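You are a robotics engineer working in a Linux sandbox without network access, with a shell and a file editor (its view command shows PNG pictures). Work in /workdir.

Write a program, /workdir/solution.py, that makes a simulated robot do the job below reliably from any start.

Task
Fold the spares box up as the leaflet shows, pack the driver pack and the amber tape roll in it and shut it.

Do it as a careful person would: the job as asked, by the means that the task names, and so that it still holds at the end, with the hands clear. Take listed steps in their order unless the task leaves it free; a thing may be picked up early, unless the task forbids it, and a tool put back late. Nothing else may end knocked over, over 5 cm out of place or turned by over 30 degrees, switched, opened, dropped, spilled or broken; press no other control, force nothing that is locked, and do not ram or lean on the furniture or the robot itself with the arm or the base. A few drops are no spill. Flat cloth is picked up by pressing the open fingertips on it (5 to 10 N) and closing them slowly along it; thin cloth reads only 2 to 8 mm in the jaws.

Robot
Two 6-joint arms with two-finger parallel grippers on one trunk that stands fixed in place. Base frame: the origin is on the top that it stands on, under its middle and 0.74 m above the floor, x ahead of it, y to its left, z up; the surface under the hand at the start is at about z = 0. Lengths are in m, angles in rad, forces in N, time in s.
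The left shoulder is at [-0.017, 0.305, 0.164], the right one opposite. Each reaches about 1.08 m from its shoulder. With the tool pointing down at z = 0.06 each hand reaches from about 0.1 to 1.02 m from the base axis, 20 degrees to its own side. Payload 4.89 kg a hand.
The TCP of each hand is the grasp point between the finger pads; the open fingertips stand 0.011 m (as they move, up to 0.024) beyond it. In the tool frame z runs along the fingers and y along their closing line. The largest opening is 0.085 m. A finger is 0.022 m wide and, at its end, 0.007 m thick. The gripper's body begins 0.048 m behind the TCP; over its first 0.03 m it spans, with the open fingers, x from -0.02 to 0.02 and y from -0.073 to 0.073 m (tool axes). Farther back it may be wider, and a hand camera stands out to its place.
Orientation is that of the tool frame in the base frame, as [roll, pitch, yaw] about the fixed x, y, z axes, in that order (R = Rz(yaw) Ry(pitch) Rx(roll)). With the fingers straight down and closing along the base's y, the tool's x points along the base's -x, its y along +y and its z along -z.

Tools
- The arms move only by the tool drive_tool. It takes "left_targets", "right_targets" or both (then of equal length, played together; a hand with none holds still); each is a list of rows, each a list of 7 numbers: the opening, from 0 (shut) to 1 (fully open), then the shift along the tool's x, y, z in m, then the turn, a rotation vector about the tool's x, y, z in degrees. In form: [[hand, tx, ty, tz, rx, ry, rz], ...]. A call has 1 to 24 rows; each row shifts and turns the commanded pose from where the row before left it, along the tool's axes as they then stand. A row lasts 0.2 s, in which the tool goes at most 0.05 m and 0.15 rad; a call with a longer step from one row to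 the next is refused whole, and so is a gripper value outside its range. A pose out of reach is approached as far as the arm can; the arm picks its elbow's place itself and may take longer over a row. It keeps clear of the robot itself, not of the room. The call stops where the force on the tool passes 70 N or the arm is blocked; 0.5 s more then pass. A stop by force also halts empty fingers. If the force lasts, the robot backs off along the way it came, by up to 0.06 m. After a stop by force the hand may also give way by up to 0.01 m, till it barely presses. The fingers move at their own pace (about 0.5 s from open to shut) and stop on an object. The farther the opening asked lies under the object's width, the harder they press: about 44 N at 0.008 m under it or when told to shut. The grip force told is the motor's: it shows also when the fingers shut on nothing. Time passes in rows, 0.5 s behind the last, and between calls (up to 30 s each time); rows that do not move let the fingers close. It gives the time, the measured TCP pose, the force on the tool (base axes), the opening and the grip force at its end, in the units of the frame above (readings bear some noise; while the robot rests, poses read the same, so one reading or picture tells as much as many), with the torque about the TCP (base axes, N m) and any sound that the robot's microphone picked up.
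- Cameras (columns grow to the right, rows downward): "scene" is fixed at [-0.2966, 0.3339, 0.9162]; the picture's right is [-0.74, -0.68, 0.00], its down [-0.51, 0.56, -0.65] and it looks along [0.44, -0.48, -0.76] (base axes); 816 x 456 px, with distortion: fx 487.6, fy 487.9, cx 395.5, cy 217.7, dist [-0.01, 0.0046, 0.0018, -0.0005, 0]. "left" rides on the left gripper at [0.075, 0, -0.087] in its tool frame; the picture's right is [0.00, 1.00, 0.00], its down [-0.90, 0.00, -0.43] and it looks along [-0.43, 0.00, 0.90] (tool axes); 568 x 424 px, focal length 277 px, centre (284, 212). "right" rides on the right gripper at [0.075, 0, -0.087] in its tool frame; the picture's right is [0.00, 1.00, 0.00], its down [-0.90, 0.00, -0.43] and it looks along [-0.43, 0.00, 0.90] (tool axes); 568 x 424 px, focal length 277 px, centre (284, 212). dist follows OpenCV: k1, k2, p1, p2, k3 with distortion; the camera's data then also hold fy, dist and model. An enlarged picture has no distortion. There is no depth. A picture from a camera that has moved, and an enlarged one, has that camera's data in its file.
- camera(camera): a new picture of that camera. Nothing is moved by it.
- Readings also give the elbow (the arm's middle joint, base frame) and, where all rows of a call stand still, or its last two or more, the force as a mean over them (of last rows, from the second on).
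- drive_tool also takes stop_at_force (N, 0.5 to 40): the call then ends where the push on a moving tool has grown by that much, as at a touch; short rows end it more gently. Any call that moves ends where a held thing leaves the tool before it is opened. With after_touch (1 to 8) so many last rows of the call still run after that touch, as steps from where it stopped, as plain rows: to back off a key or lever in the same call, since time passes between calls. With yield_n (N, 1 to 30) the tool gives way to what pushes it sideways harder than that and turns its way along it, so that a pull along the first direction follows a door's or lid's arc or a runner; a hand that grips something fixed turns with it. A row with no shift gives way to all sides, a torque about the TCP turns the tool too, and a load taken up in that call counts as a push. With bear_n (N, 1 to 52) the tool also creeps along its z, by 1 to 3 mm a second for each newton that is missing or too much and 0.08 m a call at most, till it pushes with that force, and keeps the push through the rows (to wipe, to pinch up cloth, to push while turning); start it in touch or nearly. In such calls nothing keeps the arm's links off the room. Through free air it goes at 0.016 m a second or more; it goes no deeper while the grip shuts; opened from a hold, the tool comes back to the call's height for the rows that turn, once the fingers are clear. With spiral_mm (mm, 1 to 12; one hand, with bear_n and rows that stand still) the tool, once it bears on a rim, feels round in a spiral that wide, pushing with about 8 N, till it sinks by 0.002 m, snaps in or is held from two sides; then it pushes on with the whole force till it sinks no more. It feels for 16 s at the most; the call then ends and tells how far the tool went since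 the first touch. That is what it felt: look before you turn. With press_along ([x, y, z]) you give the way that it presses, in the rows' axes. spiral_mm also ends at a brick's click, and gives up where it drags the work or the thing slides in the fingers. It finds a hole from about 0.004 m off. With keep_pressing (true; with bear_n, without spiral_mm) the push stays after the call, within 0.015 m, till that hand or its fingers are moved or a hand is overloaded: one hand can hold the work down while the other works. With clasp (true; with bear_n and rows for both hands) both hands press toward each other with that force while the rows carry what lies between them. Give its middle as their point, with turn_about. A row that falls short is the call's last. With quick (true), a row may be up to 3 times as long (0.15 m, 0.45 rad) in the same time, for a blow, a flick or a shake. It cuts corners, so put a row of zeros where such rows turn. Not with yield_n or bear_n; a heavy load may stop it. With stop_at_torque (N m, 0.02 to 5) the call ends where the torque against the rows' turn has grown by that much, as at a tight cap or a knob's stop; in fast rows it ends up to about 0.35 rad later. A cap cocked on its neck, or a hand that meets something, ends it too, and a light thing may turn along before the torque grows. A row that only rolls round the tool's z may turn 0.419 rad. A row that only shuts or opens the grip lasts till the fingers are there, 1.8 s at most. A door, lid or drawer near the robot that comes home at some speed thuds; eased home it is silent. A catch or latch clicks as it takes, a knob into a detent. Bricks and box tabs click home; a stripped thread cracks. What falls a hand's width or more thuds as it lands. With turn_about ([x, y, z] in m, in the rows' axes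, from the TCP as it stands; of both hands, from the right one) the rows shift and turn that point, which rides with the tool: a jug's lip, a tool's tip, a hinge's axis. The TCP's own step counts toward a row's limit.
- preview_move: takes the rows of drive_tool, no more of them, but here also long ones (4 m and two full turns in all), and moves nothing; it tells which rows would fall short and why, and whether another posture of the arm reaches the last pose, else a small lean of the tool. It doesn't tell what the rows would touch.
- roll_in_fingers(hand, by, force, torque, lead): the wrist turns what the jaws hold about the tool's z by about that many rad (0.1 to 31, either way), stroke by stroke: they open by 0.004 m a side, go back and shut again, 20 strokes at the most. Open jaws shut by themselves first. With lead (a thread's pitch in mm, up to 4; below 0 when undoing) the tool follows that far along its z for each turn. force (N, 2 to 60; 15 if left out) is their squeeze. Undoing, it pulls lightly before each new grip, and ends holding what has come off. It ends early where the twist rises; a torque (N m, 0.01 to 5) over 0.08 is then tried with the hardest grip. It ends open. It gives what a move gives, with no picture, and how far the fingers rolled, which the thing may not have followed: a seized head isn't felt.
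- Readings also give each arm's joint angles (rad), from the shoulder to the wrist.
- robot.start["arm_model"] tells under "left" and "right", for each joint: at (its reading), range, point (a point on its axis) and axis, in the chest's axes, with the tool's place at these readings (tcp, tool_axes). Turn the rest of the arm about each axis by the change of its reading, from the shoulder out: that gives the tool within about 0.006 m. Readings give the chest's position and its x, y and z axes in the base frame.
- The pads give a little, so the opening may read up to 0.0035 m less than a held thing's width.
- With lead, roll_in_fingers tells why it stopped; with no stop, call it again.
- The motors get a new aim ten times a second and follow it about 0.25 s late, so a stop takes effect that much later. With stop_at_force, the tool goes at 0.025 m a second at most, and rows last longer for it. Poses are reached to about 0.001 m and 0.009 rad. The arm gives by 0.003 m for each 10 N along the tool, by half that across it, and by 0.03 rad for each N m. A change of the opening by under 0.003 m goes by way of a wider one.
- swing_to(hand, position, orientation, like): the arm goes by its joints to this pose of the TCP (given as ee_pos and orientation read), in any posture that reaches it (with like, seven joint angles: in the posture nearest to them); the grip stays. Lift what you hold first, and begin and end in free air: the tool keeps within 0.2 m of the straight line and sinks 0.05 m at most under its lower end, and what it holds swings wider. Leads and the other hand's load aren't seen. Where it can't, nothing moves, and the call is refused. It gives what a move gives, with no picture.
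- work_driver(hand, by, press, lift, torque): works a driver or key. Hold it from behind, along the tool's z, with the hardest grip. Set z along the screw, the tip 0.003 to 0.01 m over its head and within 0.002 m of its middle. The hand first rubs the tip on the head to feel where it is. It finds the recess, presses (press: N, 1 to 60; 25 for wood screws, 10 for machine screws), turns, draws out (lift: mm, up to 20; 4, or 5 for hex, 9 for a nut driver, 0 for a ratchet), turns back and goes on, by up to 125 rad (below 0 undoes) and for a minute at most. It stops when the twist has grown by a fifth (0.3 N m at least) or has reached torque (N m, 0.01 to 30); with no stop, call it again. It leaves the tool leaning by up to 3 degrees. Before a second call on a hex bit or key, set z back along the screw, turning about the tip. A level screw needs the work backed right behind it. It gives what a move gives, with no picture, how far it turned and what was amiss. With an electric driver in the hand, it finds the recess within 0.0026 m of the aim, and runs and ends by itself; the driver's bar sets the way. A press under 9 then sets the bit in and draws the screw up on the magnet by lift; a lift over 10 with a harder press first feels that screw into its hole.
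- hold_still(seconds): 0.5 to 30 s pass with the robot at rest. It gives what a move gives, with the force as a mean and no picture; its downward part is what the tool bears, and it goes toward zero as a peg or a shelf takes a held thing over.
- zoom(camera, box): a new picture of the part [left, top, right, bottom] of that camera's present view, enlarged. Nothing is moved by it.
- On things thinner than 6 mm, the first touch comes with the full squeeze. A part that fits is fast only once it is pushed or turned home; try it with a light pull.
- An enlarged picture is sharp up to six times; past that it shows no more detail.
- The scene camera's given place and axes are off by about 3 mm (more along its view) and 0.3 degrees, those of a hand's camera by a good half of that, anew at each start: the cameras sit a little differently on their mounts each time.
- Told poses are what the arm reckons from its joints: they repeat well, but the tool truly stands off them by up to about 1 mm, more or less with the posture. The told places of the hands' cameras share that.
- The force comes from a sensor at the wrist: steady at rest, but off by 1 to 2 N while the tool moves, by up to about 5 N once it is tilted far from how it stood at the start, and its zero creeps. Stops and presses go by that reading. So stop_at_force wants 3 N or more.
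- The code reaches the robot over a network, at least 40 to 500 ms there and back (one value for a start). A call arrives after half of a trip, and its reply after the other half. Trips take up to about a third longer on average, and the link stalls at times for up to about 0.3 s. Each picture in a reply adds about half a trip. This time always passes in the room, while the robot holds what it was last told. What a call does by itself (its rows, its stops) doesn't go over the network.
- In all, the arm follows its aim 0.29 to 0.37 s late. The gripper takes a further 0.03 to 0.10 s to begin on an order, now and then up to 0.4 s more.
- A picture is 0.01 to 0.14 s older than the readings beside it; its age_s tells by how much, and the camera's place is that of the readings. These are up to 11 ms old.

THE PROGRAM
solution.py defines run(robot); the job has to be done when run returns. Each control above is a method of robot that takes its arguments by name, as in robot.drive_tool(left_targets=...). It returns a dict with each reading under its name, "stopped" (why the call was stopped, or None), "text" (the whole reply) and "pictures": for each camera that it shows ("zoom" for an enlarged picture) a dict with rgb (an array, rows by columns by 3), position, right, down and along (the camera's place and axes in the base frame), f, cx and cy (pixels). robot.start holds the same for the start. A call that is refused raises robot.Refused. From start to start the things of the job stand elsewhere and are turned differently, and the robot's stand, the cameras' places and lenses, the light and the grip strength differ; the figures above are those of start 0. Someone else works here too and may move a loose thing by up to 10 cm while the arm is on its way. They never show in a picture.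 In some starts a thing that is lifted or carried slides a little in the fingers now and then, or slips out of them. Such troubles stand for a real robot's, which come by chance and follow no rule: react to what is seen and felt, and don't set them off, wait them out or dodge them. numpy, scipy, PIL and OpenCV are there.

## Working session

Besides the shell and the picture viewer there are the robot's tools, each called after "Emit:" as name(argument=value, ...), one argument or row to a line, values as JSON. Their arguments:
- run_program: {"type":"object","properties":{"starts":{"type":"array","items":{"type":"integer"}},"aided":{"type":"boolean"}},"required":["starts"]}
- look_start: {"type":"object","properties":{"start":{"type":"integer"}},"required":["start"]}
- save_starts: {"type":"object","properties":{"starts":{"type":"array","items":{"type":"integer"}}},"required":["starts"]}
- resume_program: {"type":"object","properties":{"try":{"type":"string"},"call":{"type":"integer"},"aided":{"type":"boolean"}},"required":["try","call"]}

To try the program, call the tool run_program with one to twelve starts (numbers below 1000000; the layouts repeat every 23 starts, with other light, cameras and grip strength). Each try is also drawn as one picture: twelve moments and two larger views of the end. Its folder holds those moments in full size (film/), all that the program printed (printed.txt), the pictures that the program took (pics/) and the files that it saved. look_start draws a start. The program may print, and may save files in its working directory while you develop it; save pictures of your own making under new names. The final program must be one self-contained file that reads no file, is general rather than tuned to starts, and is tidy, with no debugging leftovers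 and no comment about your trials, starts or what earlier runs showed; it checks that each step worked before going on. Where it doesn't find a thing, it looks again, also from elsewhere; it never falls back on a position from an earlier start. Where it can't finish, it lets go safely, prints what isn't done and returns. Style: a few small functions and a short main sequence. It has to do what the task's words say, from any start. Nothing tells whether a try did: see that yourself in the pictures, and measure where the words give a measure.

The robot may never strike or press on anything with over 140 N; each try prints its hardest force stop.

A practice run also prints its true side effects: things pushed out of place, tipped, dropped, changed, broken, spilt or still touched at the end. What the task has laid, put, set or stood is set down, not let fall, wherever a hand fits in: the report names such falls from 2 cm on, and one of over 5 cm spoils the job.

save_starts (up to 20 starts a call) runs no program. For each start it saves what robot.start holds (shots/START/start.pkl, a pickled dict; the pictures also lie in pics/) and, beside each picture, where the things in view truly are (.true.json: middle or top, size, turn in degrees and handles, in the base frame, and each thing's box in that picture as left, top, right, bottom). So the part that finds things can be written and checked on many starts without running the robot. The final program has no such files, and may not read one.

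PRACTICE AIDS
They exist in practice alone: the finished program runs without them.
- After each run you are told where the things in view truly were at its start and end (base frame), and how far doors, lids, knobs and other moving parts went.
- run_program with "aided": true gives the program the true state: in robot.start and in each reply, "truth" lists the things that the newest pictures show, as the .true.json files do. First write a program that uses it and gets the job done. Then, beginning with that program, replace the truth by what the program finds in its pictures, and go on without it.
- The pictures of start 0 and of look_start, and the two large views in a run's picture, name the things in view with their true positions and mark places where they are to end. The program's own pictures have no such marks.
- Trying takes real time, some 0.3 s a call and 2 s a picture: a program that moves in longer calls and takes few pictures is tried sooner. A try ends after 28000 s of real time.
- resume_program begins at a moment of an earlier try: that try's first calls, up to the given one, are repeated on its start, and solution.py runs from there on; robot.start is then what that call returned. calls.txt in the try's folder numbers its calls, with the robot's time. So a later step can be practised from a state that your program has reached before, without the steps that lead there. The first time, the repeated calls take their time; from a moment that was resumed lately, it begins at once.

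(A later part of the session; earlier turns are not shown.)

```bash
cd /workdir && cat src/g_job.py
```

```text
# ---------------------------------------------------------------- looking

SURVEY = [((0.38, -0.25), 60), ((0.38, -0.15), 120), ((0.38, -0.25), -30), ((0.22, -0.2), -90), ((0.2, -0.15), 180)]


def look_round(rig):
    """Views from high over the table. Poses that take an elbow out wait till the walls have been seen."""
    views = []
    for hand in HANDS:
        rig.drive(hand, [shifted(above(rig.aim[hand], 0.41), 0, 0.0)])
    for spot, yaw in SURVEY:
        poses = {hand: (np.r_[spot, 0.45] * MIRROR[hand], down(yaw * MIRROR[hand][1]), 0.0) for hand in HANDS}
        rig.gather({hand: pose for hand, pose in poses.items()
                    if rig.room.gaps(arm_spheres(hand, joints_for(hand, *pose[:2]), 0.0)[5:]) > 0.02})
        views += snap(rig)
        if len(views) >= 4:
            rig.room.walls = [side * (table_end(views, side * Y, 0.48) or 1.0) for side in (-1, 1)]
    return views


def survey(rig):
    """Finds the blank, the table's extent and what else stands on it."""
    views, room = look_round(rig), rig.room
    rig.box = find_blank(views, {})
    for view in views:
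        view.layers["other card"][ndimage.binary_dilation(view.silhouette(box_solids(rig.box, {}))[::2, ::2], iterations=5)] = -1
    room.leaflet = find(views, "leaflet")
    for view in views:
        view.hide_leaflet(room.leaflet)
    behind, ahead = table_end(views, -X, 0.03) or 0.07, table_end(views, X, 0.03) or FARTHEST_AHEAD
    x, y = MAP[..., 0], MAP[..., 1]
    room.to_edge = np.minimum.reduce([x + behind, ahead - x, y - room.walls[0], room.walls[1] - y])
    clutter = ndimage.binary_opening(seen_at(views, "other card", MAP + CLUTTER_TOP / 2 * Z) > 0.3, np.ones((15, 15)))
    clutter[0, 0] = True
    room.to_clutter = CELL * ndimage.distance_transform_edt(~clutter)
    views += look(rig)
    calibrate(rig, views)
    for name in SIZES:
        locate(rig, name, views)
    bare = seen_at(views, "grey", MAP) > 0
    for spot in [*box_spheres(rig.box, {}, 0.04, 0), *rig.items.values()]:
        bare |= np.hypot(x - spot[0], y - spot[1]) < 0.055
    room.bare_around = CELL * ndimage.distance_transform_edt(bare & (room.to_edge > 0))


def watch(rig, points, whim):
    """Views of the points from both hands, or else from where the hands have got to."""
    for more in (0, 0.3, 0.6):
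        with contextlib.suppress(Failed):
            rig.gather(watch_poses(rig, points, whim + more))
            break
    return snap(rig)


def look(rig, rival=None, whim=0.0):
    """Brings both cameras over the box and measures its place and its folds, which may also be like the rival ones.
    What doesn't match or is unexpected is seen from other sides too."""
    shapes, views = [rig.folds], []
    if rival not in (None, rig.folds):
        shapes += [rival, {name: (rival.get(name, 0) + rig.folds.get(name, 0)) / 2 for name in CREASES}]
    for count in range(4):
        views += watch(rig, box_spheres(rig.box, rig.folds, 0.1, 0)[:, :3], whim + 0.3 * count)
        guesses = [rig.box] + [find_blank(views, shape) for shape in shapes[:2] if count]
        fits = [measure_box(views, guess, shapes + [{}] * (count > 1)) for guess in guesses]
        box, folds = max(fits, key=lambda fit: agreement(views, *fit))
        expected = all(abs(folds[name] - rig.folds.get(name, 0)) < 25 for name in folds)
        if agreement(views, box, folds) > 0.92 - 0.04 * count and (expected or count):
            rig.box, rig.folds = box, folds
            return views
    raise Failed("the box isn't seen in a shape that it can have")


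def locate(rig, name, views):
    """Notes where a loose thing is; if these views don't show it, looks from elsewhere."""
    around = rig.items.get(name, rig.box)
    for count in range(8):
        if (pose := find(views, name)) is not None:
            rig.items[name] = pose
            return
        reach = np.linspace(-1, 1, 7) * (0.05 + 0.08 * count)
        views = watch(rig, place(around, lattice(reach, reach)), 0.3 * count)
    raise Failed(f"the {name} isn't found")


# ---------------------------------------------------------------- the loose things

EDGE_PUSH, JAMMED, ARM_STIFFNESS = 10.5, 25.0, 3200.0     # N, N, N/m


def start_of(frame, stroke):
    return in_base(frame, stroke[0][0])[0]


def swept_by(frames, stroke):
    return hand_spheres([pose for frame in frames for pose in in_base(frame, key_poses(stroke))]).reshape(-1, 4)


def perform(rig, hand, frame, legs):
    unloaded = rig.force(hand)
    for previous, leg in zip([None] + legs, legs):
        poses, amount = leg
        lift = rig.measured(hand)[0][2] - rig.aim[hand][0][2] + 0.0003 if previous is SKIM else 0.0
        if poses:
            rig.drive(hand, [shifted(pose, lift * Z) for pose in in_base(frame, poses)], amount, wary=previous is WARY)
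        else:
            rig.wait(amount)
        push, outward = rig.force(hand) - unloaded, heading(frame[2] - 90)
        if leg is FEEL:
            frame = frame + outward * (push @ outward - EDGE_PUSH) / ARM_STIFFNESS
        if leg is EASY and (np.linalg.norm(push) > JAMMED or rig.opening(hand) > rig.aim[hand][2] + 0.015):
            raise Failed("the card is jammed")


def back_off(rig):
    """Lets go and lifts both hands clear of the work."""
    for hand in sorted(HANDS, key=lambda hand: -rig.aim[hand][0][2]):
        loose = (*rig.measured(hand), min(rig.opening(hand) + 0.012, FULL_OPEN))
        if loose[0][2] < 0.15:
            with contextlib.suppress(Failed):
                rig.drive(hand, [loose, above(loose, 0.14)], 0.012)


def plan_carry(rig, name, source, targets):
    """How to take a thing to the first target that allows it (hand, stroke, its frames at both ends), or None."""
    things = rig.obstacles(but=name)
    spins = np.arange(0, 180, 30) - source[2] if name == ROLL else [0]
    grips = list(zip((0, 90), SIZES[name][1::-1]))
    for (across, width), enough, target, lean in itertools.product(grips, (ROOMY, TIGHT), targets, (0, 15, 30)):
        options = []
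        for spin, flip in itertools.product(spins, (0, 180)):
            ends = [np.add(source, [0, 0, across + spin]), np.add(target, [0, 0, across + flip])]
            strokes = [stroke for stroke in grip_strokes(width, lean) if all(
                gaps(hand_spheres(in_base(end, phase[0][0])), things).min() > 0 for end, phase in zip(ends, phases(stroke)[::3]))]
            options.append((*solo(rig, strokes, ends), *ends))
        best = max(options, key=lambda option: min(option[0], 0.04))
        if best[0] >= enough:
            return best[1:]
    return None


def tow(rig, hand, stroke, way, step):
    """Takes hold by the stroke at the way's first place and lets go at its last."""
    take, let_go = phases(stroke)
    perform(rig, hand, way[0], take)
    rig.drive(hand, [in_base(frame, take[-1][0])[-1] for frame in way], step, 0.06)
    perform(rig, hand, way[-1], let_go)


def draw_out(rig, name):
    """Draws a thing that the jaws can't get round a little way into the open, under the shut fingers."""
    here, things = rig.items[name], np.r_[FEET, rig.obstacles(but=name)]
    spots = [here + reach * heading(a) for reach in (0.02, 0.04) for a in range(0, 360, 30)]
    around = np.array([thing_spheres(name, spot) for spot in spots])
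    way = [here, spots[np.minimum(gaps(around, things), rig.room.gaps(around)).argmax()]]
    strokes = [stroke for stroke in hold_strokes([(0, 0)], {}, depth=0.003, height=SIZES[name][2])
               if gaps(swept_by(way, stroke), things) > 0]
    clear, hand, stroke = solo(rig, strokes, way)
    if clear < TIGHT:
        raise Failed(f"the {name} can't be reached")
    rig.gather({hand: start_of(here, stroke)})
    tow(rig, hand, stroke, way, 0.005)
    locate(rig, name, snap(rig, [hand]))


def carry(rig, name, targets):
    """Takes a thing to one of the targets and looks where it has ended; tells whether it was set down, not lost."""
    for _ in range(6):
        seen = rig.items[name]
        if not (plan := plan_carry(rig, name, seen, targets)):
            draw_out(rig, name)
            return False
        hand, stroke, source, target = plan
        reach, take, lower, let_go = phases(stroke)
        rig.gather({hand: start_of(source, reach)})
        if not rig.route(hand, start_of(target, lower), name):
            targets = [spot for spot in targets if np.linalg.norm((spot - target)[:2]) > 0.1] or targets
            continue
        locate(rig, name, snap(rig, [hand]))
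        off = rig.items[name] - seen
        off[2] = wrap(2 * off[2]) / 2 if name == PACK else 0
        if np.linalg.norm(off * [1, 1, 0.001]) < 0.01 and np.allclose(rig.aim[hand][0], start_of(source, reach)[0], atol=0.003):
            break
    else:
        raise Failed(f"the {name} can't be picked up")
    perform(rig, hand, source + off, reach + take)
    misgripped = min(abs(rig.opening(hand) - width) for width in SIZES[name][:2]) > 0.008
    if misgripped or not rig.travel(hand, start_of(target, lower), load=name):
        target = source + off
    if rig.opening(hand) > 0.006:
        rig.items[name] = target
        perform(rig, hand, target, lower)
    if set_down := rig.opening(hand) > 0.006:
        perform(rig, hand, target, let_go)
    else:
        back_off(rig)
    locate(rig, name, snap(rig, [hand]))
    return set_down


def free_spots(rig, name, busy, appeal):
    """Places for a thing on the bare table, clear of the busy spheres; those of most appeal first."""
    spots = MAP[::4, ::4][rig.room.bare_around[::4, ::4] > 0.055]
    balls = np.c_[spots, np.full(len(spots), 0.045)][:, None]
    taken = np.r_[FEET, rig.obstacles(but=name), busy, box_spheres(rig.box, rig.folds, 0.04, 0)]
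    balls = balls[(np.minimum(rig.room.gaps(balls), gaps(balls, taken)) > 0.04) & (np.linalg.norm(spots, axis=1) < WORK_RADIUS + 0.05)]
    elbow_room = lambda ball: 3 * min(on_map(rig.room.bare_around, ball[0]), 0.11) + 2 * min(gaps(ball, FEET), 0.14)
    balls = sorted(balls, key=lambda ball: -appeal(ball) - elbow_room(ball))
    chosen = []
    for x, y, *_ in np.reshape(balls, (-1, 4)):
        if all(np.hypot(x - spot[0], y - spot[1]) > 0.05 for spot in chosen):
            chosen.append((x, y, rig.items[name][2]))
    return chosen[:40]


def clear_away(rig, busy):
    """Parks the loose things that lie within the busy spheres, well out to the side."""
    for name in list(rig.items) * 3:
        here = rig.items[name][:2]
        if gaps(np.array([[*here, 0.0, 0.045]]), busy) < 0.012:
            appeal = lambda ball: min(gaps(ball, busy), 0.15) + min(abs(ball[0, 1]), 0.45) - 0.4 * np.linalg.norm(ball[0, :2] - here)
            carry(rig, name, free_spots(rig, name, busy, appeal))


def lies_inside(rig, name):
    """Whether a thing lies in the box, clear of where the lid's wings and flap come down."""
    x, y, yaw = rig.items[name]
    half = abs(turn(Z, (yaw - rig.box[2]) * (name == PACK))) @ SIZES[name] / 2
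    return (abs(local(rig.box, [x, y, 0]) - 0.007 * Y) + half < [0.08, 0.072, 1]).all()


def pack(rig, name, choosy):
    """Sets a thing down in the open box, if need be by way of a place between; if choosy, also one that has fallen in."""
    targets = [berth(rig.box, name)]
    if choosy or not lies_inside(rig, name):
        if not plan_carry(rig, name, rig.items[name], targets):
            spots = free_spots(rig, name, FEET, lambda ball: -np.linalg.norm(ball[0, :2] - rig.box[:2]))
            targets = [spot for spot in spots if plan_carry(rig, name, spot, targets)]
        if not (carry(rig, name, targets) and lies_inside(rig, name)):
            return
    del rig.items[name]
    rig.packed.add(name)


# ---------------------------------------------------------------- the box

def confirm(rig):
    """Makes sure that the box still lies where it was seen."""
    box = fit_box(snap(rig), rig.box, rig.folds, sizes=(16, 8, 4, 2))[1]
    if np.linalg.norm((box - rig.box) * [1, 1, 0.002]) > 0.008:
        raise Failed("the box has moved")


def slide_box(rig, stages):
    """Slides the box to where both hands can work on it."""
    handles = list(handle_strokes(rig.folds))
    strokes = handles or list(hold_strokes([(0, 0.05), (0.05, 0), (-0.05, 0), (0, -0.05), (0, 0.2)], rig.folds, depth=0.005))
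    for way in (way for margin in (TIGHT, 0.005) for way in slides(rig, stages, bool(handles), margin)):
        clear, hand, stroke = solo(rig, strokes, way)
        if clear > TIGHT:
            break
    else:
        raise Failed("there is no room to fold the box")
    clear_away(rig, np.concatenate([swept_by(way, stroke)] + [box_spheres(box, rig.folds, 0.04, 0) for box in way[1:]]))
    rig.gather({hand: start_of(rig.box, stroke)})
    confirm(rig)
    tow(rig, hand, stroke, way, 0.015 if handles else 0.005)
    rig.box = way[-1]


def fold(rig, step):
    """One hand holds the box while the other folds."""
    _, hand, stroke, hold = pair_up(rig, rig.box, *map(Choice, ways_to(step, rig.folds)))
    if hand is None:
        raise Failed("the hands have no room")
    helper = other(hand)
    clear_away(rig, swept_by([rig.box], stroke))
    rig.gather({hand: start_of(rig.box, stroke), helper: start_of(rig.box, hold)})
    confirm(rig)
    rig.folds = after(step, rig.folds)
    for helping, working in itertools.zip_longest(phases(hold), phases(stroke), fillvalue=[]):
        perform(rig, helper, rig.box, helping)
        perform(rig, hand, rig.box, working)


def attempt(rig, stages, tries):
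    """Does the next step, or slides the box to where it can be done, and looks what has come of it."""
    step = next((step for step in stages[0] if step_fits(rig, rig.box, step, TIGHT + 0.001)), None)
    job, before = step or "room for " + stages[0][0], rig.folds
    tries[job] += 1
    if tries[job] > (5 if step in STEPS else 9):
        raise Failed(f"'{job}' didn't work out")
    try:
        if step is None:
            slide_box(rig, stages)
        elif step in BERTHS:
            pack(rig, step, tries[job] < 6)
        else:
            fold(rig, step)
    except Failed as trouble:
        print(f"Looking again, as {trouble}.")
        back_off(rig)
    rival = after(job, before) if rig.folds == before else before
    views = look(rig, None if step == "tuck" and rig.clicks >= 2 else rival, 0.2 * (tries[job] > 1))
    for name, known in rig.items.items():
        if (pose := find(views, name)) is not None and np.linalg.norm((pose - known)[:2]) > 0.03:
            rig.items[name] = pose


def run(robot):
    rig, tries = Rig(robot), collections.Counter()
    try:
        survey(rig)
        while stages := steps_left(rig):
            attempt(rig, stages, tries)
    except (Failed, robot.Refused) as trouble:
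        back_off(rig)
        print(f"Stopped, as {trouble}. Not done: {', '.join(sum(steps_left(rig), []))}.")
```

```bash
cd /workdir && cat src/a_geom.py src/b_box.py src/c_motion.py
```

```text
"""Fold the spares box, pack the driver pack and the amber tape roll in it, and shut it."""
import collections
import contextlib
import itertools

import cv2
import numpy as np
from scipy import ndimage
from scipy.spatial.distance import cdist
from scipy.spatial.transform import Rotation

HANDS = ("left", "right")
X, Y, Z = np.eye(3)


class Failed(Exception):
    """A step could not be done."""


# ---------------------------------------------------------------- geometry

def turn(axis, degrees):
    return cv2.Rodrigues(np.radians(degrees) * np.asarray(axis, float))[0]


def heading(degrees):
    return np.array([np.cos(np.radians(degrees)), np.sin(np.radians(degrees)), 0.0])


def down(yaw, lean=0.0, toward=0.0):
    """Tool axes: fingers down, camera on the side `yaw`, wrist leaning by `lean` to `toward`."""
    return turn(heading(toward + 90), lean) @ turn(Z, yaw) @ np.diag([1.0, -1.0, -1.0])


def place(pose, points):
    """Base-frame places of points given in the frame pose = (x, y, yaw) on the table."""
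    return np.asarray(points, float) @ turn(Z, pose[2]).T + [pose[0], pose[1], 0.0]


def local(pose, points):
    return (np.asarray(points, float) - [pose[0], pose[1], 0.0]) @ turn(Z, pose[2])


def lattice(xs, ys, z=0.0):
    return np.array(list(itertools.product(xs, ys, [z])))


def wrap(degrees):
    return (degrees + 180.0) % 360.0 - 180.0


def other(hand):
    return HANDS[hand == "left"]


# ---------------------------------------------------------------- the arms

ARM_FOOT = np.array([0.06, -0.42, 0.164])       # right arm; the left one is its mirror image
UPPER, FORE, SIDESTEP, WRIST, TOOL = 0.425, 0.392, 0.134, 0.1, 0.242
JOINT_LOW = np.array([-2.93, -1.62, 0.25, -1.11, 0.25, -3.0])
JOINT_HIGH = np.array([2.93, 1.92, 2.75, 4.72, 2.89, 3.0])
MIRROR = {"left": np.array([1.0, -1.0, 1.0]), "right": np.ones(3)}
FULL_OPEN, FINGER_WIDE, FINGER_THICK = 0.085, 0.022, 0.007


def tip_depth(gap):
    """How far the fingertips stand beyond the TCP at this opening."""
    return np.interp(gap, [0, 0.013, 0.026, 0.038, 0.051, 0.064, 0.075, 0.085],
                     [0.0233, 0.0237, 0.0233, 0.0222, 0.0203, 0.0174, 0.0141, 0.0104])


def joints_for(hand, p, R):
    """Elbow-up joint angles for (arrays of) tool poses; NaN where there are none."""
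    m = MIRROR[hand]
    tx, tz = R[..., 0] * m, R[..., 2] * m
    w = p * m - TOOL * tz - ARM_FOOT
    with np.errstate(invalid="ignore"):
        pan = np.arctan2(w[..., 1], w[..., 0]) - np.arcsin(SIDESTEP / np.hypot(w[..., 0], w[..., 1]))
        out = np.stack([np.cos(pan), np.sin(pan), 0 * pan], -1)
        side = np.cross(Z, out)
        link = np.cross(tz, side)
        link /= np.linalg.norm(link, axis=-1, keepdims=True)
        w = w - WRIST * link
        far, high = (w * out).sum(-1), w[..., 2]
        elbow = np.arccos((far ** 2 + high ** 2 - UPPER ** 2 - FORE ** 2) / (2 * UPPER * FORE))
        lift = np.arctan2(far, high) - np.arctan2(FORE * np.sin(elbow), UPPER + FORE * np.cos(elbow))
        pitch = lift + elbow + np.arctan2(link[..., 2], (link * out).sum(-1))
        roll = np.arctan2((np.cross(tx, link) * tz).sum(-1), -(tx * link).sum(-1))
        q = np.stack([pan, lift, elbow, pitch, np.arccos((tz * side).sum(-1)), roll], -1)
        return np.where(((q > JOINT_LOW) & (q < JOINT_HIGH)).all(-1, keepdims=True), q, np.nan)


def skeleton(hand, q):
    """Shoulder, elbow, wrist, sideways axis, wrist link, TCP and tool axes at joint angles q."""
    pan, lift, elbow, pitch, bend, roll = (q[..., i, None] for i in range(6))
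    out = np.cos(pan) * X + np.sin(pan) * Y
    side = np.cross(Z, out)
    knee = ARM_FOOT + UPPER * (np.sin(lift) * out + np.cos(lift) * Z)
    wrist = knee + FORE * (np.sin(lift + elbow) * out + np.cos(lift + elbow) * Z)
    link = np.cos(pitch - lift - elbow) * out + np.sin(pitch - lift - elbow) * Z
    tz = np.cos(bend) * side + np.sin(bend) * np.cross(side, link)
    tx = -np.cos(roll) * link - np.sin(roll) * np.cross(tz, link)
    tcp = wrist + SIDESTEP * side + WRIST * link + TOOL * tz
    m = MIRROR[hand]
    axes = np.stack([tx * m, np.cross(tz * m, tx * m), tz * m], -1)
    return (ARM_FOOT + 0 * knee) * m, knee * m, wrist * m, side * m, link * m, tcp * m, axes


def chain(a, b, radius, count):
    """Spheres (x, y, z, radius) from a to b."""
    share = np.linspace(0, 1, count)[:, None]
    centres = np.asarray(a)[..., None, :] * (1 - share) + np.asarray(b)[..., None, :] * share
    return np.concatenate([centres, np.full_like(centres[..., :1], radius)], -1)


def gripper_spheres(gap):
    """The gripper with its camera, in the tool frame."""
    half, tip = gap / 2, tip_depth(gap)
    spheres = [[0, 0, -0.072, 0.028], [0.083, 0, -0.099, 0.023], [0.055, 0, -0.115, 0.012],
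               [-0.038, 0, -0.1, 0.027]]
    for s in (-1, 1):
        spheres += [[0, s * (half + 0.004), tip - 0.01, 0.012], [0, s * (half + 0.006), tip - 0.028, 0.012],
                    [0, s * (half + 0.018), tip - 0.052, 0.018], [0, s * (0.034 + half * 0.6), tip - 0.072, 0.02],
                    [0, s * (0.046 + half * 0.25), tip - 0.092, 0.021]]
    return np.array(spheres)


def arm_spheres(hand, q, gap):
    foot, knee, wrist, side, link, tcp, axes = skeleton(hand, q)
    hub, tz, grip = wrist + SIDESTEP * side, axes[..., 2], gripper_spheres(gap)
    centres = tcp[..., None, :] + grip[:, :3] @ np.swapaxes(axes, -1, -2)
    return np.concatenate([
        chain(foot - 0.13 * Z, foot + 0.01 * Z, 0.074, 3),
        chain(foot + 0.08 * side, foot + 0.15 * side, 0.071, 2),
        chain(foot + 0.138 * side, knee + 0.138 * side, 0.055, 10)[..., 1:-1, :],
        chain(knee + 0.15 * side, knee + 0.015 * side, 0.066, 3),
        chain(knee + 0.007 * side, wrist + 0.007 * side, 0.045, 10)[..., 1:-1, :],
        chain(wrist - 0.01 * side, hub, 0.045, 4),
        chain(hub - 0.02 * link, hub + 0.06 * link, 0.045, 3),
        chain(tcp - 0.26 * tz, tcp - 0.12 * tz, 0.043, 6),
        np.concatenate([centres, np.broadcast_to(grip[:, 3:], centres[..., :1].shape)], -1)], -2)


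TRUNK_LINKS, HAND_LINKS = slice(0, 13), slice(26, None)
MAST = np.concatenate([chain([-0.01, 0, 0.025], [-0.01, 0, 0.03], 0.048, 1),
                       chain([0.028, 0, 0.072], [-0.06, 0, 0.072], 0.034, 4),
                       chain([-0.02, 0, 0.1], [-0.14, 0, 0.8], 0.024, 26)])
FEET = np.concatenate([MAST] + [chain(ARM_FOOT * m - 0.15 * Z, ARM_FOOT * m, 0.078, 5) for m in MIRROR.values()])


# ---------------------------------------------------------------- the blank
# Its frame: origin under the middle of the floor panel, y toward the lid. Outlines are in mm.

CARD = 0.003


def both_halves(half):
    return half + [(-x, y) for x, y in reversed(half)]


def cut_blank():
    """name -> (parent, a point of the crease, the way from it into the panel, outline)."""
    panels = {
        "floor": (None, (0, 0), Y, both_halves([(86.3, -81.7), (86.3, 81.7)])),
        "front": ("floor", (0, -81.7), -Y, both_halves([(87.8, -132.6), (87.8, -81.7)])),
        "rim": ("front", (0, -132.6), -Y, both_halves([(84, -139.4), (84, -132.6)])),
        "inner": ("rim", (0, -139.4), -Y, both_halves([(81, -188.3), (84, -139.4)])),
        "back": ("floor", (0, 81.7), Y, both_halves([(86.3, 81.7), (86.3, 132.6)])),
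        "lid": ("back", (0, 132.6), Y, both_halves([(82.2, 132.6), (82.2, 285.6)])),
        "flap": ("lid", (0, 285.6), Y, both_halves([(76.5, 285.6), (64.7, 327.6)]))}
    for s, mark in ((-1, "-"), (1, "+")):
        wing = [(82.2, 138.2), (91, 140), (100, 146), (110, 157), (118, 171), (124, 186), (124, 262), (82.2, 278.5)]
        side = [(86.3, -78.8), (137.2, -78.8), (137.2, 78.8), (86.3, 78.8)]
        ear = [(89.3, 78.8), (135.3, 78.8), (135.3, 117), (125, 137), (89.3, 137)]
        panels["wing" + mark] = ("lid", (s * 82.2, 222), s * X, [(s * x, y) for x, y in wing])
        panels["side" + mark] = ("floor", (s * 86.3, 0), s * X, [(s * x, y) for x, y in side])
        for e, end in ((-1, "front ear"), (1, "back ear")):
            panels[end + mark] = ("side" + mark, (s * 112, e * 78.3), e * Y, [(s * x, e * y) for x, y in ear])
    lay = lambda mm: np.c_[np.reshape(mm, (-1, 2)) / 1000, np.full(np.size(mm) // 2, CARD / 2)]
    return {name: (parent, lay(crease)[0], way, lay(outline)) for name, (parent, crease, way, outline) in panels.items()}


PANELS = cut_blank()
LOCKED = {"side-": 89.5, "side+": 89.5, "front ear-": 90, "front ear+": 90, "front": 89.5, "rim": 90, "inner": 89}
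SHUT = {"back": 88, "lid": 92, "flap": 78}


def panel_frame(name, folds):
    """Turn and shift that take a panel from the flat blank to where the folds (degrees) put it."""
    parent, crease, way, _ = PANELS[name]
    if parent is None:
        return np.eye(3), np.zeros(3)
    R, t = panel_frame(parent, folds)
    if not folds.get(name):
        return R, t
    bend = turn(np.cross(way, Z), folds[name])
    return R @ bend, t + R @ (crease - bend @ crease)


def folded(name, folds, points=None):
    R, t = panel_frame(name, folds)
    return (PANELS[name][3] if points is None else points) @ R.T + t


def panel_points(name, spacing):
    outline = PANELS[name][3]
    low, high = outline.min(0), outline.max(0)
    return lattice(*(np.linspace(low[i], high[i], 2 + int((high[i] - low[i]) / spacing)) for i in (0, 1)), CARD / 2)


def box_spheres(pose, folds, spacing=0.018, over=0.012):
    """The card that stands higher than `over`, as small spheres."""
    points = np.concatenate([folded(name, folds, panel_points(name, spacing)) for name in PANELS])
    points = place(pose, points[points[:, 2] > over])
    return np.c_[points, np.full(len(points), 0.002)]


PACK, ROLL = "driver pack", "amber tape roll"
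SIZES = {PACK: (0.072, 0.046, 0.018), ROLL: (0.054, 0.054, 0.016)}
BERTHS = {PACK: (0.031, 0.008, 0), ROLL: (-0.04, 0.0, 0)}      # where they go in the box


def berth(box, name):
    return np.array([*place(box, BERTHS[name])[:2], box[2]])


def thing_spheres(name, pose):
    """The room over a loose thing that fingers which come down beside it must keep out of."""
    points = place(pose, lattice(*(np.linspace(-1, 1, 4) * (size / 2 - 0.01) for size in SIZES[name][:2]), 0.03))
    return np.c_[points, np.full(len(points), 0.01)]


# ---------------------------------------------------------------- clearance

LEAFLET_HALF, LEAFLET_TOP = 0.21, np.array([0.147, 0.265])     # from the middle of its lower edge
LEAFLET_DEEP, CLUTTER_TOP, FARTHEST_AHEAD = 0.195, 0.13, 0.73
SHELF_LOW, BRACKET_LOW = 0.78, 0.61     # of the shelf on the wall
BODY_MARGIN = 0.011                     # that the robot wants round its own trunk, on top of any other
CELL = 0.005
MAP = np.stack(np.meshgrid(np.arange(-0.4, 0.8, CELL), np.arange(-0.9, 0.9, CELL), 0.0, indexing="ij"), -1)[:, :, 0]


def gaps(spheres, obstacles):
    """Least distance to the obstacles for each set (last but one axis) of spheres."""
    if not len(obstacles) or not spheres.size:
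        return np.full(spheres.shape[:-2], 1.0)
    flat = spheres.reshape(-1, 4)
    apart = (cdist(flat[:, :3], obstacles[:, :3]) - obstacles[:, 3]).min(1) - flat[:, 3]
    return apart.reshape(spheres.shape[:-1]).min(-1)


def leaflet_gaps(spheres, leaflet):
    if leaflet is None:
        return np.full(spheres.shape[:-2], 1.0)
    x, y, z = np.moveaxis(local(leaflet, spheres[..., :3]), -1, 0)
    up = np.clip((y * LEAFLET_TOP[0] + z * LEAFLET_TOP[1]) / (LEAFLET_TOP @ LEAFLET_TOP), 0, 1)
    face = np.hypot(y - up * LEAFLET_TOP[0], z - up * LEAFLET_TOP[1])
    prop = np.hypot(np.maximum(y - LEAFLET_DEEP, 0), np.maximum(z - LEAFLET_TOP[1], 0))
    across = np.where(y * LEAFLET_TOP[1] > np.minimum(z, LEAFLET_TOP[1]) * LEAFLET_TOP[0], prop, face)
    return (np.hypot(across, np.maximum(abs(x) - LEAFLET_HALF, 0)) - spheres[..., 3]).min(-1)


def on_map(chart, points):
    """The chart's values under the points."""
    cell = np.clip(np.rint((points[..., :2] - MAP[0, 0, :2]) / CELL).astype(int), 0, np.array(chart.shape) - 1)
    return chart[cell[..., 0], cell[..., 1]]


class Room:
    """What stands round the job. Till it has been seen, the arms keep to the robot's own width."""

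    def __init__(self):
        self.leaflet, self.walls = None, (-0.54, 0.54)
        self.to_edge = self.to_clutter = np.ones(MAP.shape[:2])
        self.bare_around = np.zeros(MAP.shape[:2])

    def gaps(self, spheres):
        x, y, z, radius = np.moveaxis(spheres, -1, 0)
        clutter = np.hypot(on_map(self.to_clutter, spheres), np.maximum(z - CLUTTER_TOP, 0))
        walls = np.minimum.reduce([y - self.walls[0], self.walls[1] - y, FARTHEST_AHEAD - x]) + 0.01
        shelf = np.minimum(SHELF_LOW - z, (FARTHEST_AHEAD - x + BRACKET_LOW - z) / np.sqrt(2) + 0.01)
        return np.minimum((np.minimum.reduce([clutter, walls, shelf]) - radius).min(-1), leaflet_gaps(spheres, self.leaflet))

    def arm_gaps(self, spheres):
        """Clearance of an arm from the room, the table, the mast and its own trunk."""
        hand, trunk = spheres[..., HAND_LINKS, None, :], spheres[..., None, TRUNK_LINKS, :]
        own = (np.linalg.norm(hand[..., :3] - trunk[..., :3], axis=-1) - hand[..., 3] - trunk[..., 3]).min((-1, -2))
        moving = spheres[..., 5:, :]
        table = (moving[..., :-10, 2] - moving[..., :-10, 3]).min(-1)
        return np.minimum.reduce([own - BODY_MARGIN, table, gaps(moving, MAST), self.gaps(moving)])


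def hand_spheres(poses):
    """Spheres of the gripper alone at each of these poses."""
    grips = [gripper_spheres(gap) for _, _, gap in poses]
    return np.array([np.c_[p + grip[:, :3] @ R.T, grip[:, 3]] for (p, R, _), grip in zip(poses, grips)])


def shifted(pose, by, gap=None):
    return pose[0] + by, pose[1], pose[2] if gap is None else gap


# ---------------------------------------------------------------- motion

ASIDE = {hand: (np.array([0.38, -0.3, 0.42]) * MIRROR[hand], down(180), 0.0) for hand in HANDS}


class Rig:
    """The robot, its commanded poses (position, axes, opening) and what is known to be around it."""

    def __init__(self, robot):
        self.robot, self.reading = robot, robot.start
        self.aim = {hand: (*self.measured(hand), min(self.opening(hand), FULL_OPEN)) for hand in HANDS}
        self.box, self.offsets = None, {hand: np.zeros(3) for hand in HANDS}
        self.room, self.folds, self.clicks, self.items, self.packed = Room(), {}, 0, {}, set()
        self.random = np.random.default_rng(0)

    def measured(self, hand):
        turned = Rotation.from_euler("xyz", self.reading[hand + "_orientation"])
        return np.array(self.reading[hand + "_ee_pos"]), turned.as_matrix()

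    def opening(self, hand):
        return self.reading[hand + "_opening"]

    def force(self, hand):
        return np.array(self.reading[hand + "_contact_force"])

    def joints(self, hand):
        return np.delete(self.reading[hand + "_joint angles"], 2)

    def spheres(self, hand):
        return arm_spheres(hand, self.joints(hand), self.aim[hand][2])

    def drive(self, hand, path, step=0.045, swing=0.14, wary=False):
        """Takes the hand through the poses, at most `step` metres and `swing` rad a row; if wary, only while it touches nothing."""
        todo, jolts = fine_steps([self.aim[hand]] + list(path), step, swing), 0
        for _ in range(len(todo) + 5):
            rows, last = rows_through(self.aim[hand], todo[:24])
            self.reading = self.robot.drive_tool(**{hand + "_targets": rows}, **({"stop_at_force": 8} if wary else {}))
            stop, mate_aim = self.reading["stopped"] or "", self.aim[other(hand)]
            self.clicks += self.reading["text"].count("click")
            if not stop and "out of reach" not in self.reading["text"]:
                self.aim[hand], todo = last, todo[24:]
                if not todo:
                    return
                continue
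            for each in HANDS if stop else [hand]:
                self.aim[each] = (*self.measured(each), self.aim[each][2])
            # Slow work on the card goes on after a jolt. Card that bends between the fingers is
            # reported as lost, so the callers check their grip themselves.
            jolts += "force" in stop
            if wary or not ("left the tool" in stop or "force" in stop and step < 0.02 and jolts < 3):
                break
            if np.linalg.norm(self.aim[other(hand)][0] - mate_aim[0]) > 0.003:
                self.drive(other(hand), [mate_aim], 0.002)
            reached = np.argmin([np.linalg.norm(p - self.aim[hand][0]) for p, _, _ in todo[:24]])
            todo = fine_steps([self.aim[hand]] + todo[reached:], step / (1 + jolts), swing)
        raise Failed(f"the {hand} arm was held up ({stop or 'out of reach'})")

    def wait(self, seconds):
        self.reading = self.robot.hold_still(seconds=seconds)

    def obstacles(self, but=None):
        places = {**self.items, **{name: berth(self.box, name) for name in self.packed}}
        things = [thing_spheres(name, pose) for name, pose in places.items() if name != but]
        return np.concatenate([np.zeros((0, 4)), *things] + ([box_spheres(self.box, self.folds)] if self.box is not None else []))

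    def route(self, hand, goal, load):
        """The joint angles at the corners of a clear way to the goal, or None."""
        start, end = joints_for(hand, *self.aim[hand][:2]), joints_for(hand, *goal[:2])
        start = self.joints(hand) if np.isnan(start).any() else start
        if np.isnan(end).any():
            return None
        things, mate = self.obstacles(but=load), self.spheres(other(hand))

        def clearance(q):
            spheres = arm_spheres(hand, q, goal[2])
            low = spheres[..., -10:, 2].min(-1) - 0.02
            return np.minimum.reduce([self.room.arm_gaps(spheres), gaps(spheres, mate),
                                      gaps(spheres[..., 20:, :], things), low])

        def passable(*corners):
            q = through(corners)
            need = np.minimum.reduce([np.full(len(q), 0.025)] + [
                gap - 0.003 + 0.03 * abs(q - edge).max(1) for gap, edge in zip(at_ends, (start, end))])
            return (clearance(q[::5]) >= need[::5]).all() and (clearance(q) >= need).all()

        if gaps(arm_spheres(hand, end, goal[2]), mate) < 0.008:
            return None
        at_ends = clearance(np.array([start, end]))
        for z in (0.0, 0.13, 0.18, 0.25, 0.33):
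            raised = [joints_for(hand, np.maximum(p, [-9, -9, z]), R) for p, R, _ in (self.aim[hand], goal)]
            corners = [start, *(q for q in raised if not np.isnan(q).any()), end]
            if passable(*corners):
                return corners
        return detour(start, end, passable, self.random)

    def travel(self, hand, goal, load=None):
        """Goes to the goal through free air; tells whether there was a way."""
        if np.linalg.norm(self.aim[hand][0] - goal[0]) + 0.1 * np.linalg.norm(angle_between(self.aim[hand], goal)) < 3e-4:
            return True
        if not (corners := self.route(hand, goal, load)):
            return False
        tcp, axes = skeleton(hand, through(corners))[5:]
        self.drive(hand, thinned([self.aim[hand]] + [(p, R, goal[2]) for p, R in zip(tcp, axes)]))
        if np.linalg.norm(self.measured(hand)[0] - goal[0]) > 0.0025:
            self.aim[hand] = (*self.measured(hand), goal[2])
            self.drive(hand, [goal])
        return True

    def gather(self, goals):
        """Takes the hands to these poses one after the other; a hand without one, or in the way, steps aside."""
        goals = {**ASIDE, **goals}
        ends = {hand: arm_spheres(hand, joints_for(hand, p, R), gap) for hand, (p, R, gap) in goals.items()}
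        for blocker in (None, *HANDS):
            if blocker:
                self.travel(blocker, shifted(ASIDE[blocker], 0, self.aim[blocker][2]))
            free, first = max((gaps(ends[hand], self.spheres(other(hand))), hand) for hand in HANDS)
            if free > 0.03 and all([self.travel(hand, goals[hand]) for hand in (first, other(first), first)][1:]):
                return
        raise Failed("the arms have no clear way")


def through(corners):
    return np.concatenate([np.linspace(a, b, 2 + int(abs(b - a).max() / 0.05))[1:] for a, b in zip(corners, corners[1:])])


def shortened(way, passable):
    """The way without the corners that can be cut."""
    if len(way) < 3:
        return list(way)
    farthest = next((i for i in range(len(way) - 1, 1, -1) if passable(way[0], way[i])), 1)
    return [way[0]] + shortened(way[farthest:], passable)


def detour(start, end, passable, random):
    """Grows trees of ways from both postures, with the fingers about down, till they meet; None if they don't."""
    trees = [[[start]], [[end]]]
    nearest = lambda tree, q: min(tree, key=lambda way: abs(way[-1] - q) @ [1, 1, 1, 0.3, 0.3, 0.2])
    for count in range(500):
        wish = start + random.uniform(-0.1, 1.1, 6) * (end - start) + random.normal(size=6) * [0.2, 0.35, 0.35, 0, 0.1, 0.3]
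        wish[1] = max(wish[1] - 0.2, -0.8)
        wish[3] = wish[1] + wish[2]
        way = nearest(trees[count % 2], wish)
        new = np.clip(way[-1] + (wish - way[-1]) * min(0.3 / abs(wish - way[-1]).max(), 1), JOINT_LOW, JOINT_HIGH)
        if passable(way[-1], new):
            trees[count % 2].append(way + [new])
            there, back = (nearest(tree, new) for tree in trees)
            if passable(there[-1], back[-1]):
                return shortened(there + back[::-1], passable)
    return None


def angle_between(a, b):
    return Rotation.from_matrix(a[1].T @ b[1]).as_rotvec()


def rows_through(pose, path):
    """Rows for drive_tool, rounded so that no error adds up, and the pose at which they end."""
    rows = []
    for goal in path:
        shift = np.round(pose[1].T @ (goal[0] - pose[0]), 4)
        spin = np.round(np.degrees(angle_between(pose, goal)), 1)
        rows.append([float(value) for value in (np.clip(goal[2] / FULL_OPEN, 0, 1), *shift, *spin)])
        pose = pose[0] + pose[1] @ shift, pose[1] @ turn(spin, 1), goal[2]
    return rows, pose


def fine_steps(path, step, swing):
    steps = []
    for a, b in zip(path, path[1:]):
        spin = angle_between(a, b)
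        count = int(np.ceil(max(np.linalg.norm(b[0] - a[0]) / step, np.linalg.norm(spin) / swing, 1)))
        for share in np.arange(1, count + 1) / count:
            steps.append((a[0] + share * (b[0] - a[0]), a[1] @ Rotation.from_rotvec(share * spin).as_matrix(), b[2]))
    return steps


def thinned(path):
    """Leaves out the poses that one row can skip."""
    kept = [path[0]]
    for pose, following in zip(path[1:], path[2:]):
        if np.linalg.norm(following[0] - kept[-1][0]) > 0.045 or np.linalg.norm(angle_between(kept[-1], following)) > 0.14:
            kept.append(pose)
    return kept[1:] + [path[-1]]
```

Emit:
resume_program(
  try="107_start48",
  call=357,
  aided=true,
)

```text
start 48: the program ran to its end; ended at 1090 s after 186 calls; force stops 5, the hardest at 76 N; side effects: driver pack was let fall 4 cm into its place; picture: runs/109_start48/film.png
truly, at the start (base frame, m): spares box middle [0.153, -0.072, 0.002], turned 175.0 degrees; driver pack middle [0.117, 0.243, 0.009], turned 83.0 degrees; spares box inside top [0.153, -0.074, 0.003], turned 175.0 degrees; amber tape roll middle [0.315, 0.097, 0.008], turned -173.0 degrees; box leaflet middle [0.545, -0.065, 0.133], turned -89.0 degrees; spares box left back ear middle [0.255, -0.189, 0.002], turned to 0.0 degrees (shut 90.0, open 0.0); spares box left side middle [0.264, -0.082, 0.002], turned to 0.0 degrees (shut 90.0, open 0.0); spares box left lid wing middle [0.235, -0.293, 0.002], turned to 0.0 degrees (shut 90.0, open 0.0); spares box left front ear middle [0.274, 0.025, 0.002], turned to -0.0 degrees (shut 90.0, open 0.0)
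truly, at the end (base frame, m): spares box middle [0.29, 0.073, 0.002], turned -172.0 degrees; driver pack middle [0.338, 0.128, 0.039], turned 106.0 degrees; spares box inside top [0.29, 0.072, 0.003], turned -172.0 degrees; amber tape roll middle [0.341, 0.421, 0.008], turned -168.0 degrees; spares box wall top middle [0.279, 0.151, 0.053], turned to 90.4 degrees (shut 90.0, open 0.0); spares box front wall middle [0.279, 0.154, 0.027], turned to 89.4 degrees (shut 90.0, open 0.0); spares box inner wall middle [0.28, 0.147, 0.027], turned to 88.8 degrees (shut 90.0, open 0.0); spares box right side middle [0.203, 0.062, 0.027], turned to 89.3 degrees (shut 90.0, open 0.0); spares box right back ear middle [0.242, -0.012, 0.027], turned to 90.5 degrees (shut 90.0, open 0.0); spares box left side middle [0.376, 0.085, 0.027], turned to 89.3 degrees (shut 90.0, open 0.0); spares box left back ear middle [0.358, 0.002, 0.027], turned to 87.2 degrees (shut 90.0, open 0.0); spares box back wall middle [0.304, -0.033, 0.006], turned to 9.2 degrees (shut 90.0, open 0.0); spares box left lid wing middle [0.398, -0.123, 0.039], turned to 90.7 degrees (shut 90.0, open 0.0); spares box right lid wing middle [0.237, -0.145, 0.039], turned to 92.7 degrees (shut 90.0, open 0.0); box leaflet middle [0.545, -0.065, 0.133], turned -89.0 degrees; spares box lid middle [0.317, -0.133, 0.019], turned to -2.3 degrees (shut 90.0, open 0.0)
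truly, parts that move: spares box left back ear turns from 90 (shut) to 0 (open) degrees: 0 at the start, -21.6 to 147.6 on the way, 87.2 at the end; spares box left side turns from 90 (shut) to 0 (open) degrees: 0 at the start, 0 to 143.9 on the way, 89.3 at the end; spares box left lid wing turns from 90 (shut) to 0 (open) degrees: 0 at the start, 0 to 158.7 on the way, 90.7 at the end; spares box left front ear turns from 90 (shut) to 0 (open) degrees: -0 at the start, -21.7 to 138.9 on the way, 89.6 at the end; spares box front wall turns from 90 (shut) to 0 (open) degrees: -0 at the start, -0.1 to 90.5 on the way, 89.4 at the end; spares box wall top turns from 90 (shut) to 0 (open) degrees: -0 at the start, -0 to 97.3 on the way, 90.4 at the end; spares box inner wall turns from 90 (shut) to 0 (open) degrees: -0 at the start, -0 to 108.9 on the way, 88.8 at the end; spares box right front ear turns from 90 (shut) to 0 (open) degrees: -0 at the start, -8.9 to 139.9 on the way, 89.6 at the end
```

```bash
cd /workdir && grep -v "<t=\|<plan\|^#\|<>" runs/109_start48/log.txt | cut -c1-160 | uniq | head -120
```

```text
DROP driver pack [-75. -36.]
  TRUE fell pack [-55. -48.  39.] yaw -83 tilt 90 
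   <pack p1> [ 0.326  0.114 80.4  ] 1.5,1.7,-24.6
   <pack p2> [ 0.334  0.143 78.2  ] 27.4,-13.6,-26.8
   <pack p3> [ 0.314  0.042 79.6  ] -65.0,31.9,-25.4
   <pack p4> [ 0.334  0.145 82.2  ] 29.4,-14.1,-22.8
   <pack p5> [ 0.316  0.037 78.8  ] -70.3,31.3,-26.2
   <pack p6> [ 0.334  0.138 96.4  ] 22.6,-12.3,-8.6
   <pack p7> [ 0.316  0.177 83.6  ] 64.9,-5.0,-21.4
  FAILED in carry : the driver pack can't be picked up
Looking again, as the driver pack can't be picked up.
  TRUE now pack [-55. -48.  39.] yaw -83 tilt 90 
   <pack p10> [ 0.338  0.117 77.6  ] 1.3,-10.7,-27.4
   <pack p11> [ 0.334  0.158 78.6  ] 41.9,-17.4,-26.4
   <pack p12> [ 0.332  0.126 77.4  ] 11.5,-7.2,-27.6
    ! t=863 right stopped in row 3 (right hand): the force on the tool passed its limit  [0.3241 0.1218 0.0981]
  FAILED in carry : the right arm was held up (stopped in row 3 (right hand): th
Looking again, as the right arm was held up (stopped in row 3 (right hand): the force on the tool passed its limit at 70 N (the readings are from after the stop
  TRUE now pack [-55. -47.  39.] yaw -81 tilt 90 
   <pack p15> [ 0.312  0.123 81.4  ] 10.5,22.0,-24.6
   <pack p16> [ 0.356  0.166 72.   ] 39.7,-32.2,-34.0
   <pack p17> [ 0.338  0.131 77.4  ] 11.0,-5.2,-28.6
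   <pack p18> [ 0.31   0.121 74.8  ] 9.1,24.4,-31.2
   <pack p19> [ 0.376  0.204 75.2  ] 70.7,-61.9,-30.8
   <pack p20> [ 0.32   0.082 67.6  ] -31.2,25.6,-38.4
  FAILED in carry : the driver pack can't be picked up
Looking again, as the driver pack can't be picked up.
  TRUE now pack [-55. -47.  39.] yaw -81 tilt 90 
   <pack p23> [ 0.345  0.151 78.   ] 28.3,-17.5,-28.0
   <pack p24> [ 0.32  0.05 78.2 ] -61.9,34.4,-27.8
   <pack p25> [ 0.34   0.145 63.2  ] 23.9,-11.0,-42.8
   <pack p26> [ 0.35   0.134 79.2  ] 10.6,-17.6,-26.8
  FAILED in carry : the driver pack can't be reached
Looking again, as the driver pack can't be reached.
  TRUE now pack [-55. -47.  39.] yaw -81 tilt 90 
   <pack p29> [ 0.306  0.119 72.   ] 8.3,28.8,-34.0
   <pack p30> [ 0.37   0.173 67.8  ] 42.5,-47.6,-38.2
   <pack p31> [ 0.334  0.126 77.4  ] 7.3,-0.0,-28.6
   <pack p32> [ 0.311  0.123 76.8  ] 10.7,22.9,-29.2
   <pack p33> [ 0.36   0.171 78.2  ] 43.4,-37.4,-27.8
   <pack p34> [ 0.333  0.13  78.2  ] 11.4,-0.1,-27.8
  FAILED in carry : the driver pack can't be picked up
Looking again, as the driver pack can't be picked up.
  TRUE now pack [-55. -47.  39.] yaw -81 tilt 90 
   <pack p37> [ 0.364  0.11  78.6  ] -16.4,-24.4,-27.4
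   <pack p38> [ 0.316  0.093 78.4  ] -19.5,26.4,-27.6
   <pack p39> [ 0.337  0.1   80.4  ] -18.5,4.3,-25.6
    ! t=1017 left stopped in row 3 (left hand): the force on the tool passed its limit a [0.3431 0.0987 0.0992]
  FAILED in carry : the left arm was held up (stopped in row 3 (left hand): the 
Looking again, as the left arm was held up (stopped in row 3 (left hand): the force on the tool passed its limit at 76 N (the readings are from after the stop);
  TRUE now pack [-55. -48.  39.] yaw -81 tilt 90 
   <pack p42> [ 0.335  0.109 78.6  ] -10.3,4.0,-27.4
    ! t=1037 left stopped in row 3 (left hand): the force on the tool passed its limit a [0.3339 0.092  0.0991]
  FAILED in carry : the left arm was held up (stopped in row 3 (left hand): the 
Looking again, as the left arm was held up (stopped in row 3 (left hand): the force on the tool passed its limit at 70 N (the readings are from after the stop);
  TRUE now pack [-55. -48.  39.] yaw -81 tilt 90 
    ! t=1055 right stopped in row 3 (right hand): the force on the tool passed its limit  [0.3354 0.1103 0.0991]
  FAILED in carry : the right arm was held up (stopped in row 3 (right hand): th
Looking again, as the right arm was held up (stopped in row 3 (right hand): the force on the tool passed its limit at 74 N (the readings are from after the stop
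  TRUE now pack [-56. -47.  39.] yaw -82 tilt 90 
   <pack p47> [ 0.3    0.031 78.2  ] -81.8,63.0,-27.8
   <pack p48> [ 0.345  0.13  65.8  ] 1.0,-7.6,-40.2
    ! t=1082 left stopped in row 3 (left hand): the force on the tool passed its limit a [0.3395 0.1131 0.1014]
  FAILED in carry : the left arm was held up (stopped in row 3 (left hand): the 
Looking again, as the left arm was held up (stopped in row 3 (left hand): the force on the tool passed its limit at 70 N (the readings are from after the stop);
  TRUE now pack [-55. -48.  39.] yaw -82 tilt 90 
GAVE UP 'driver pack' didn't work out
DROP amber tape roll [-27. -82.]
Traceback (most recent call last):
  File "solution.py", line 1639, in run
    try: _run(robot)
         ~~~~^^^^^^^
  File "solution.py", line 1690, in _run
    try: drop(rig,name,rng)
         ~~~~^^^^^^^^^^^^^^
  File "solution.py", line 1679, in drop
    hand,stroke,source,goal=plan_carry(rig,name,rig.items[name],[berth(rig.box,name)]); reach,take,lower,let_go=phases(stroke)
    ^^^^^^^^^^^^^^^^^^^^^^^
TypeError: cannot unpack non-iterable NoneType object

end t 1089.4 cpu 27
```

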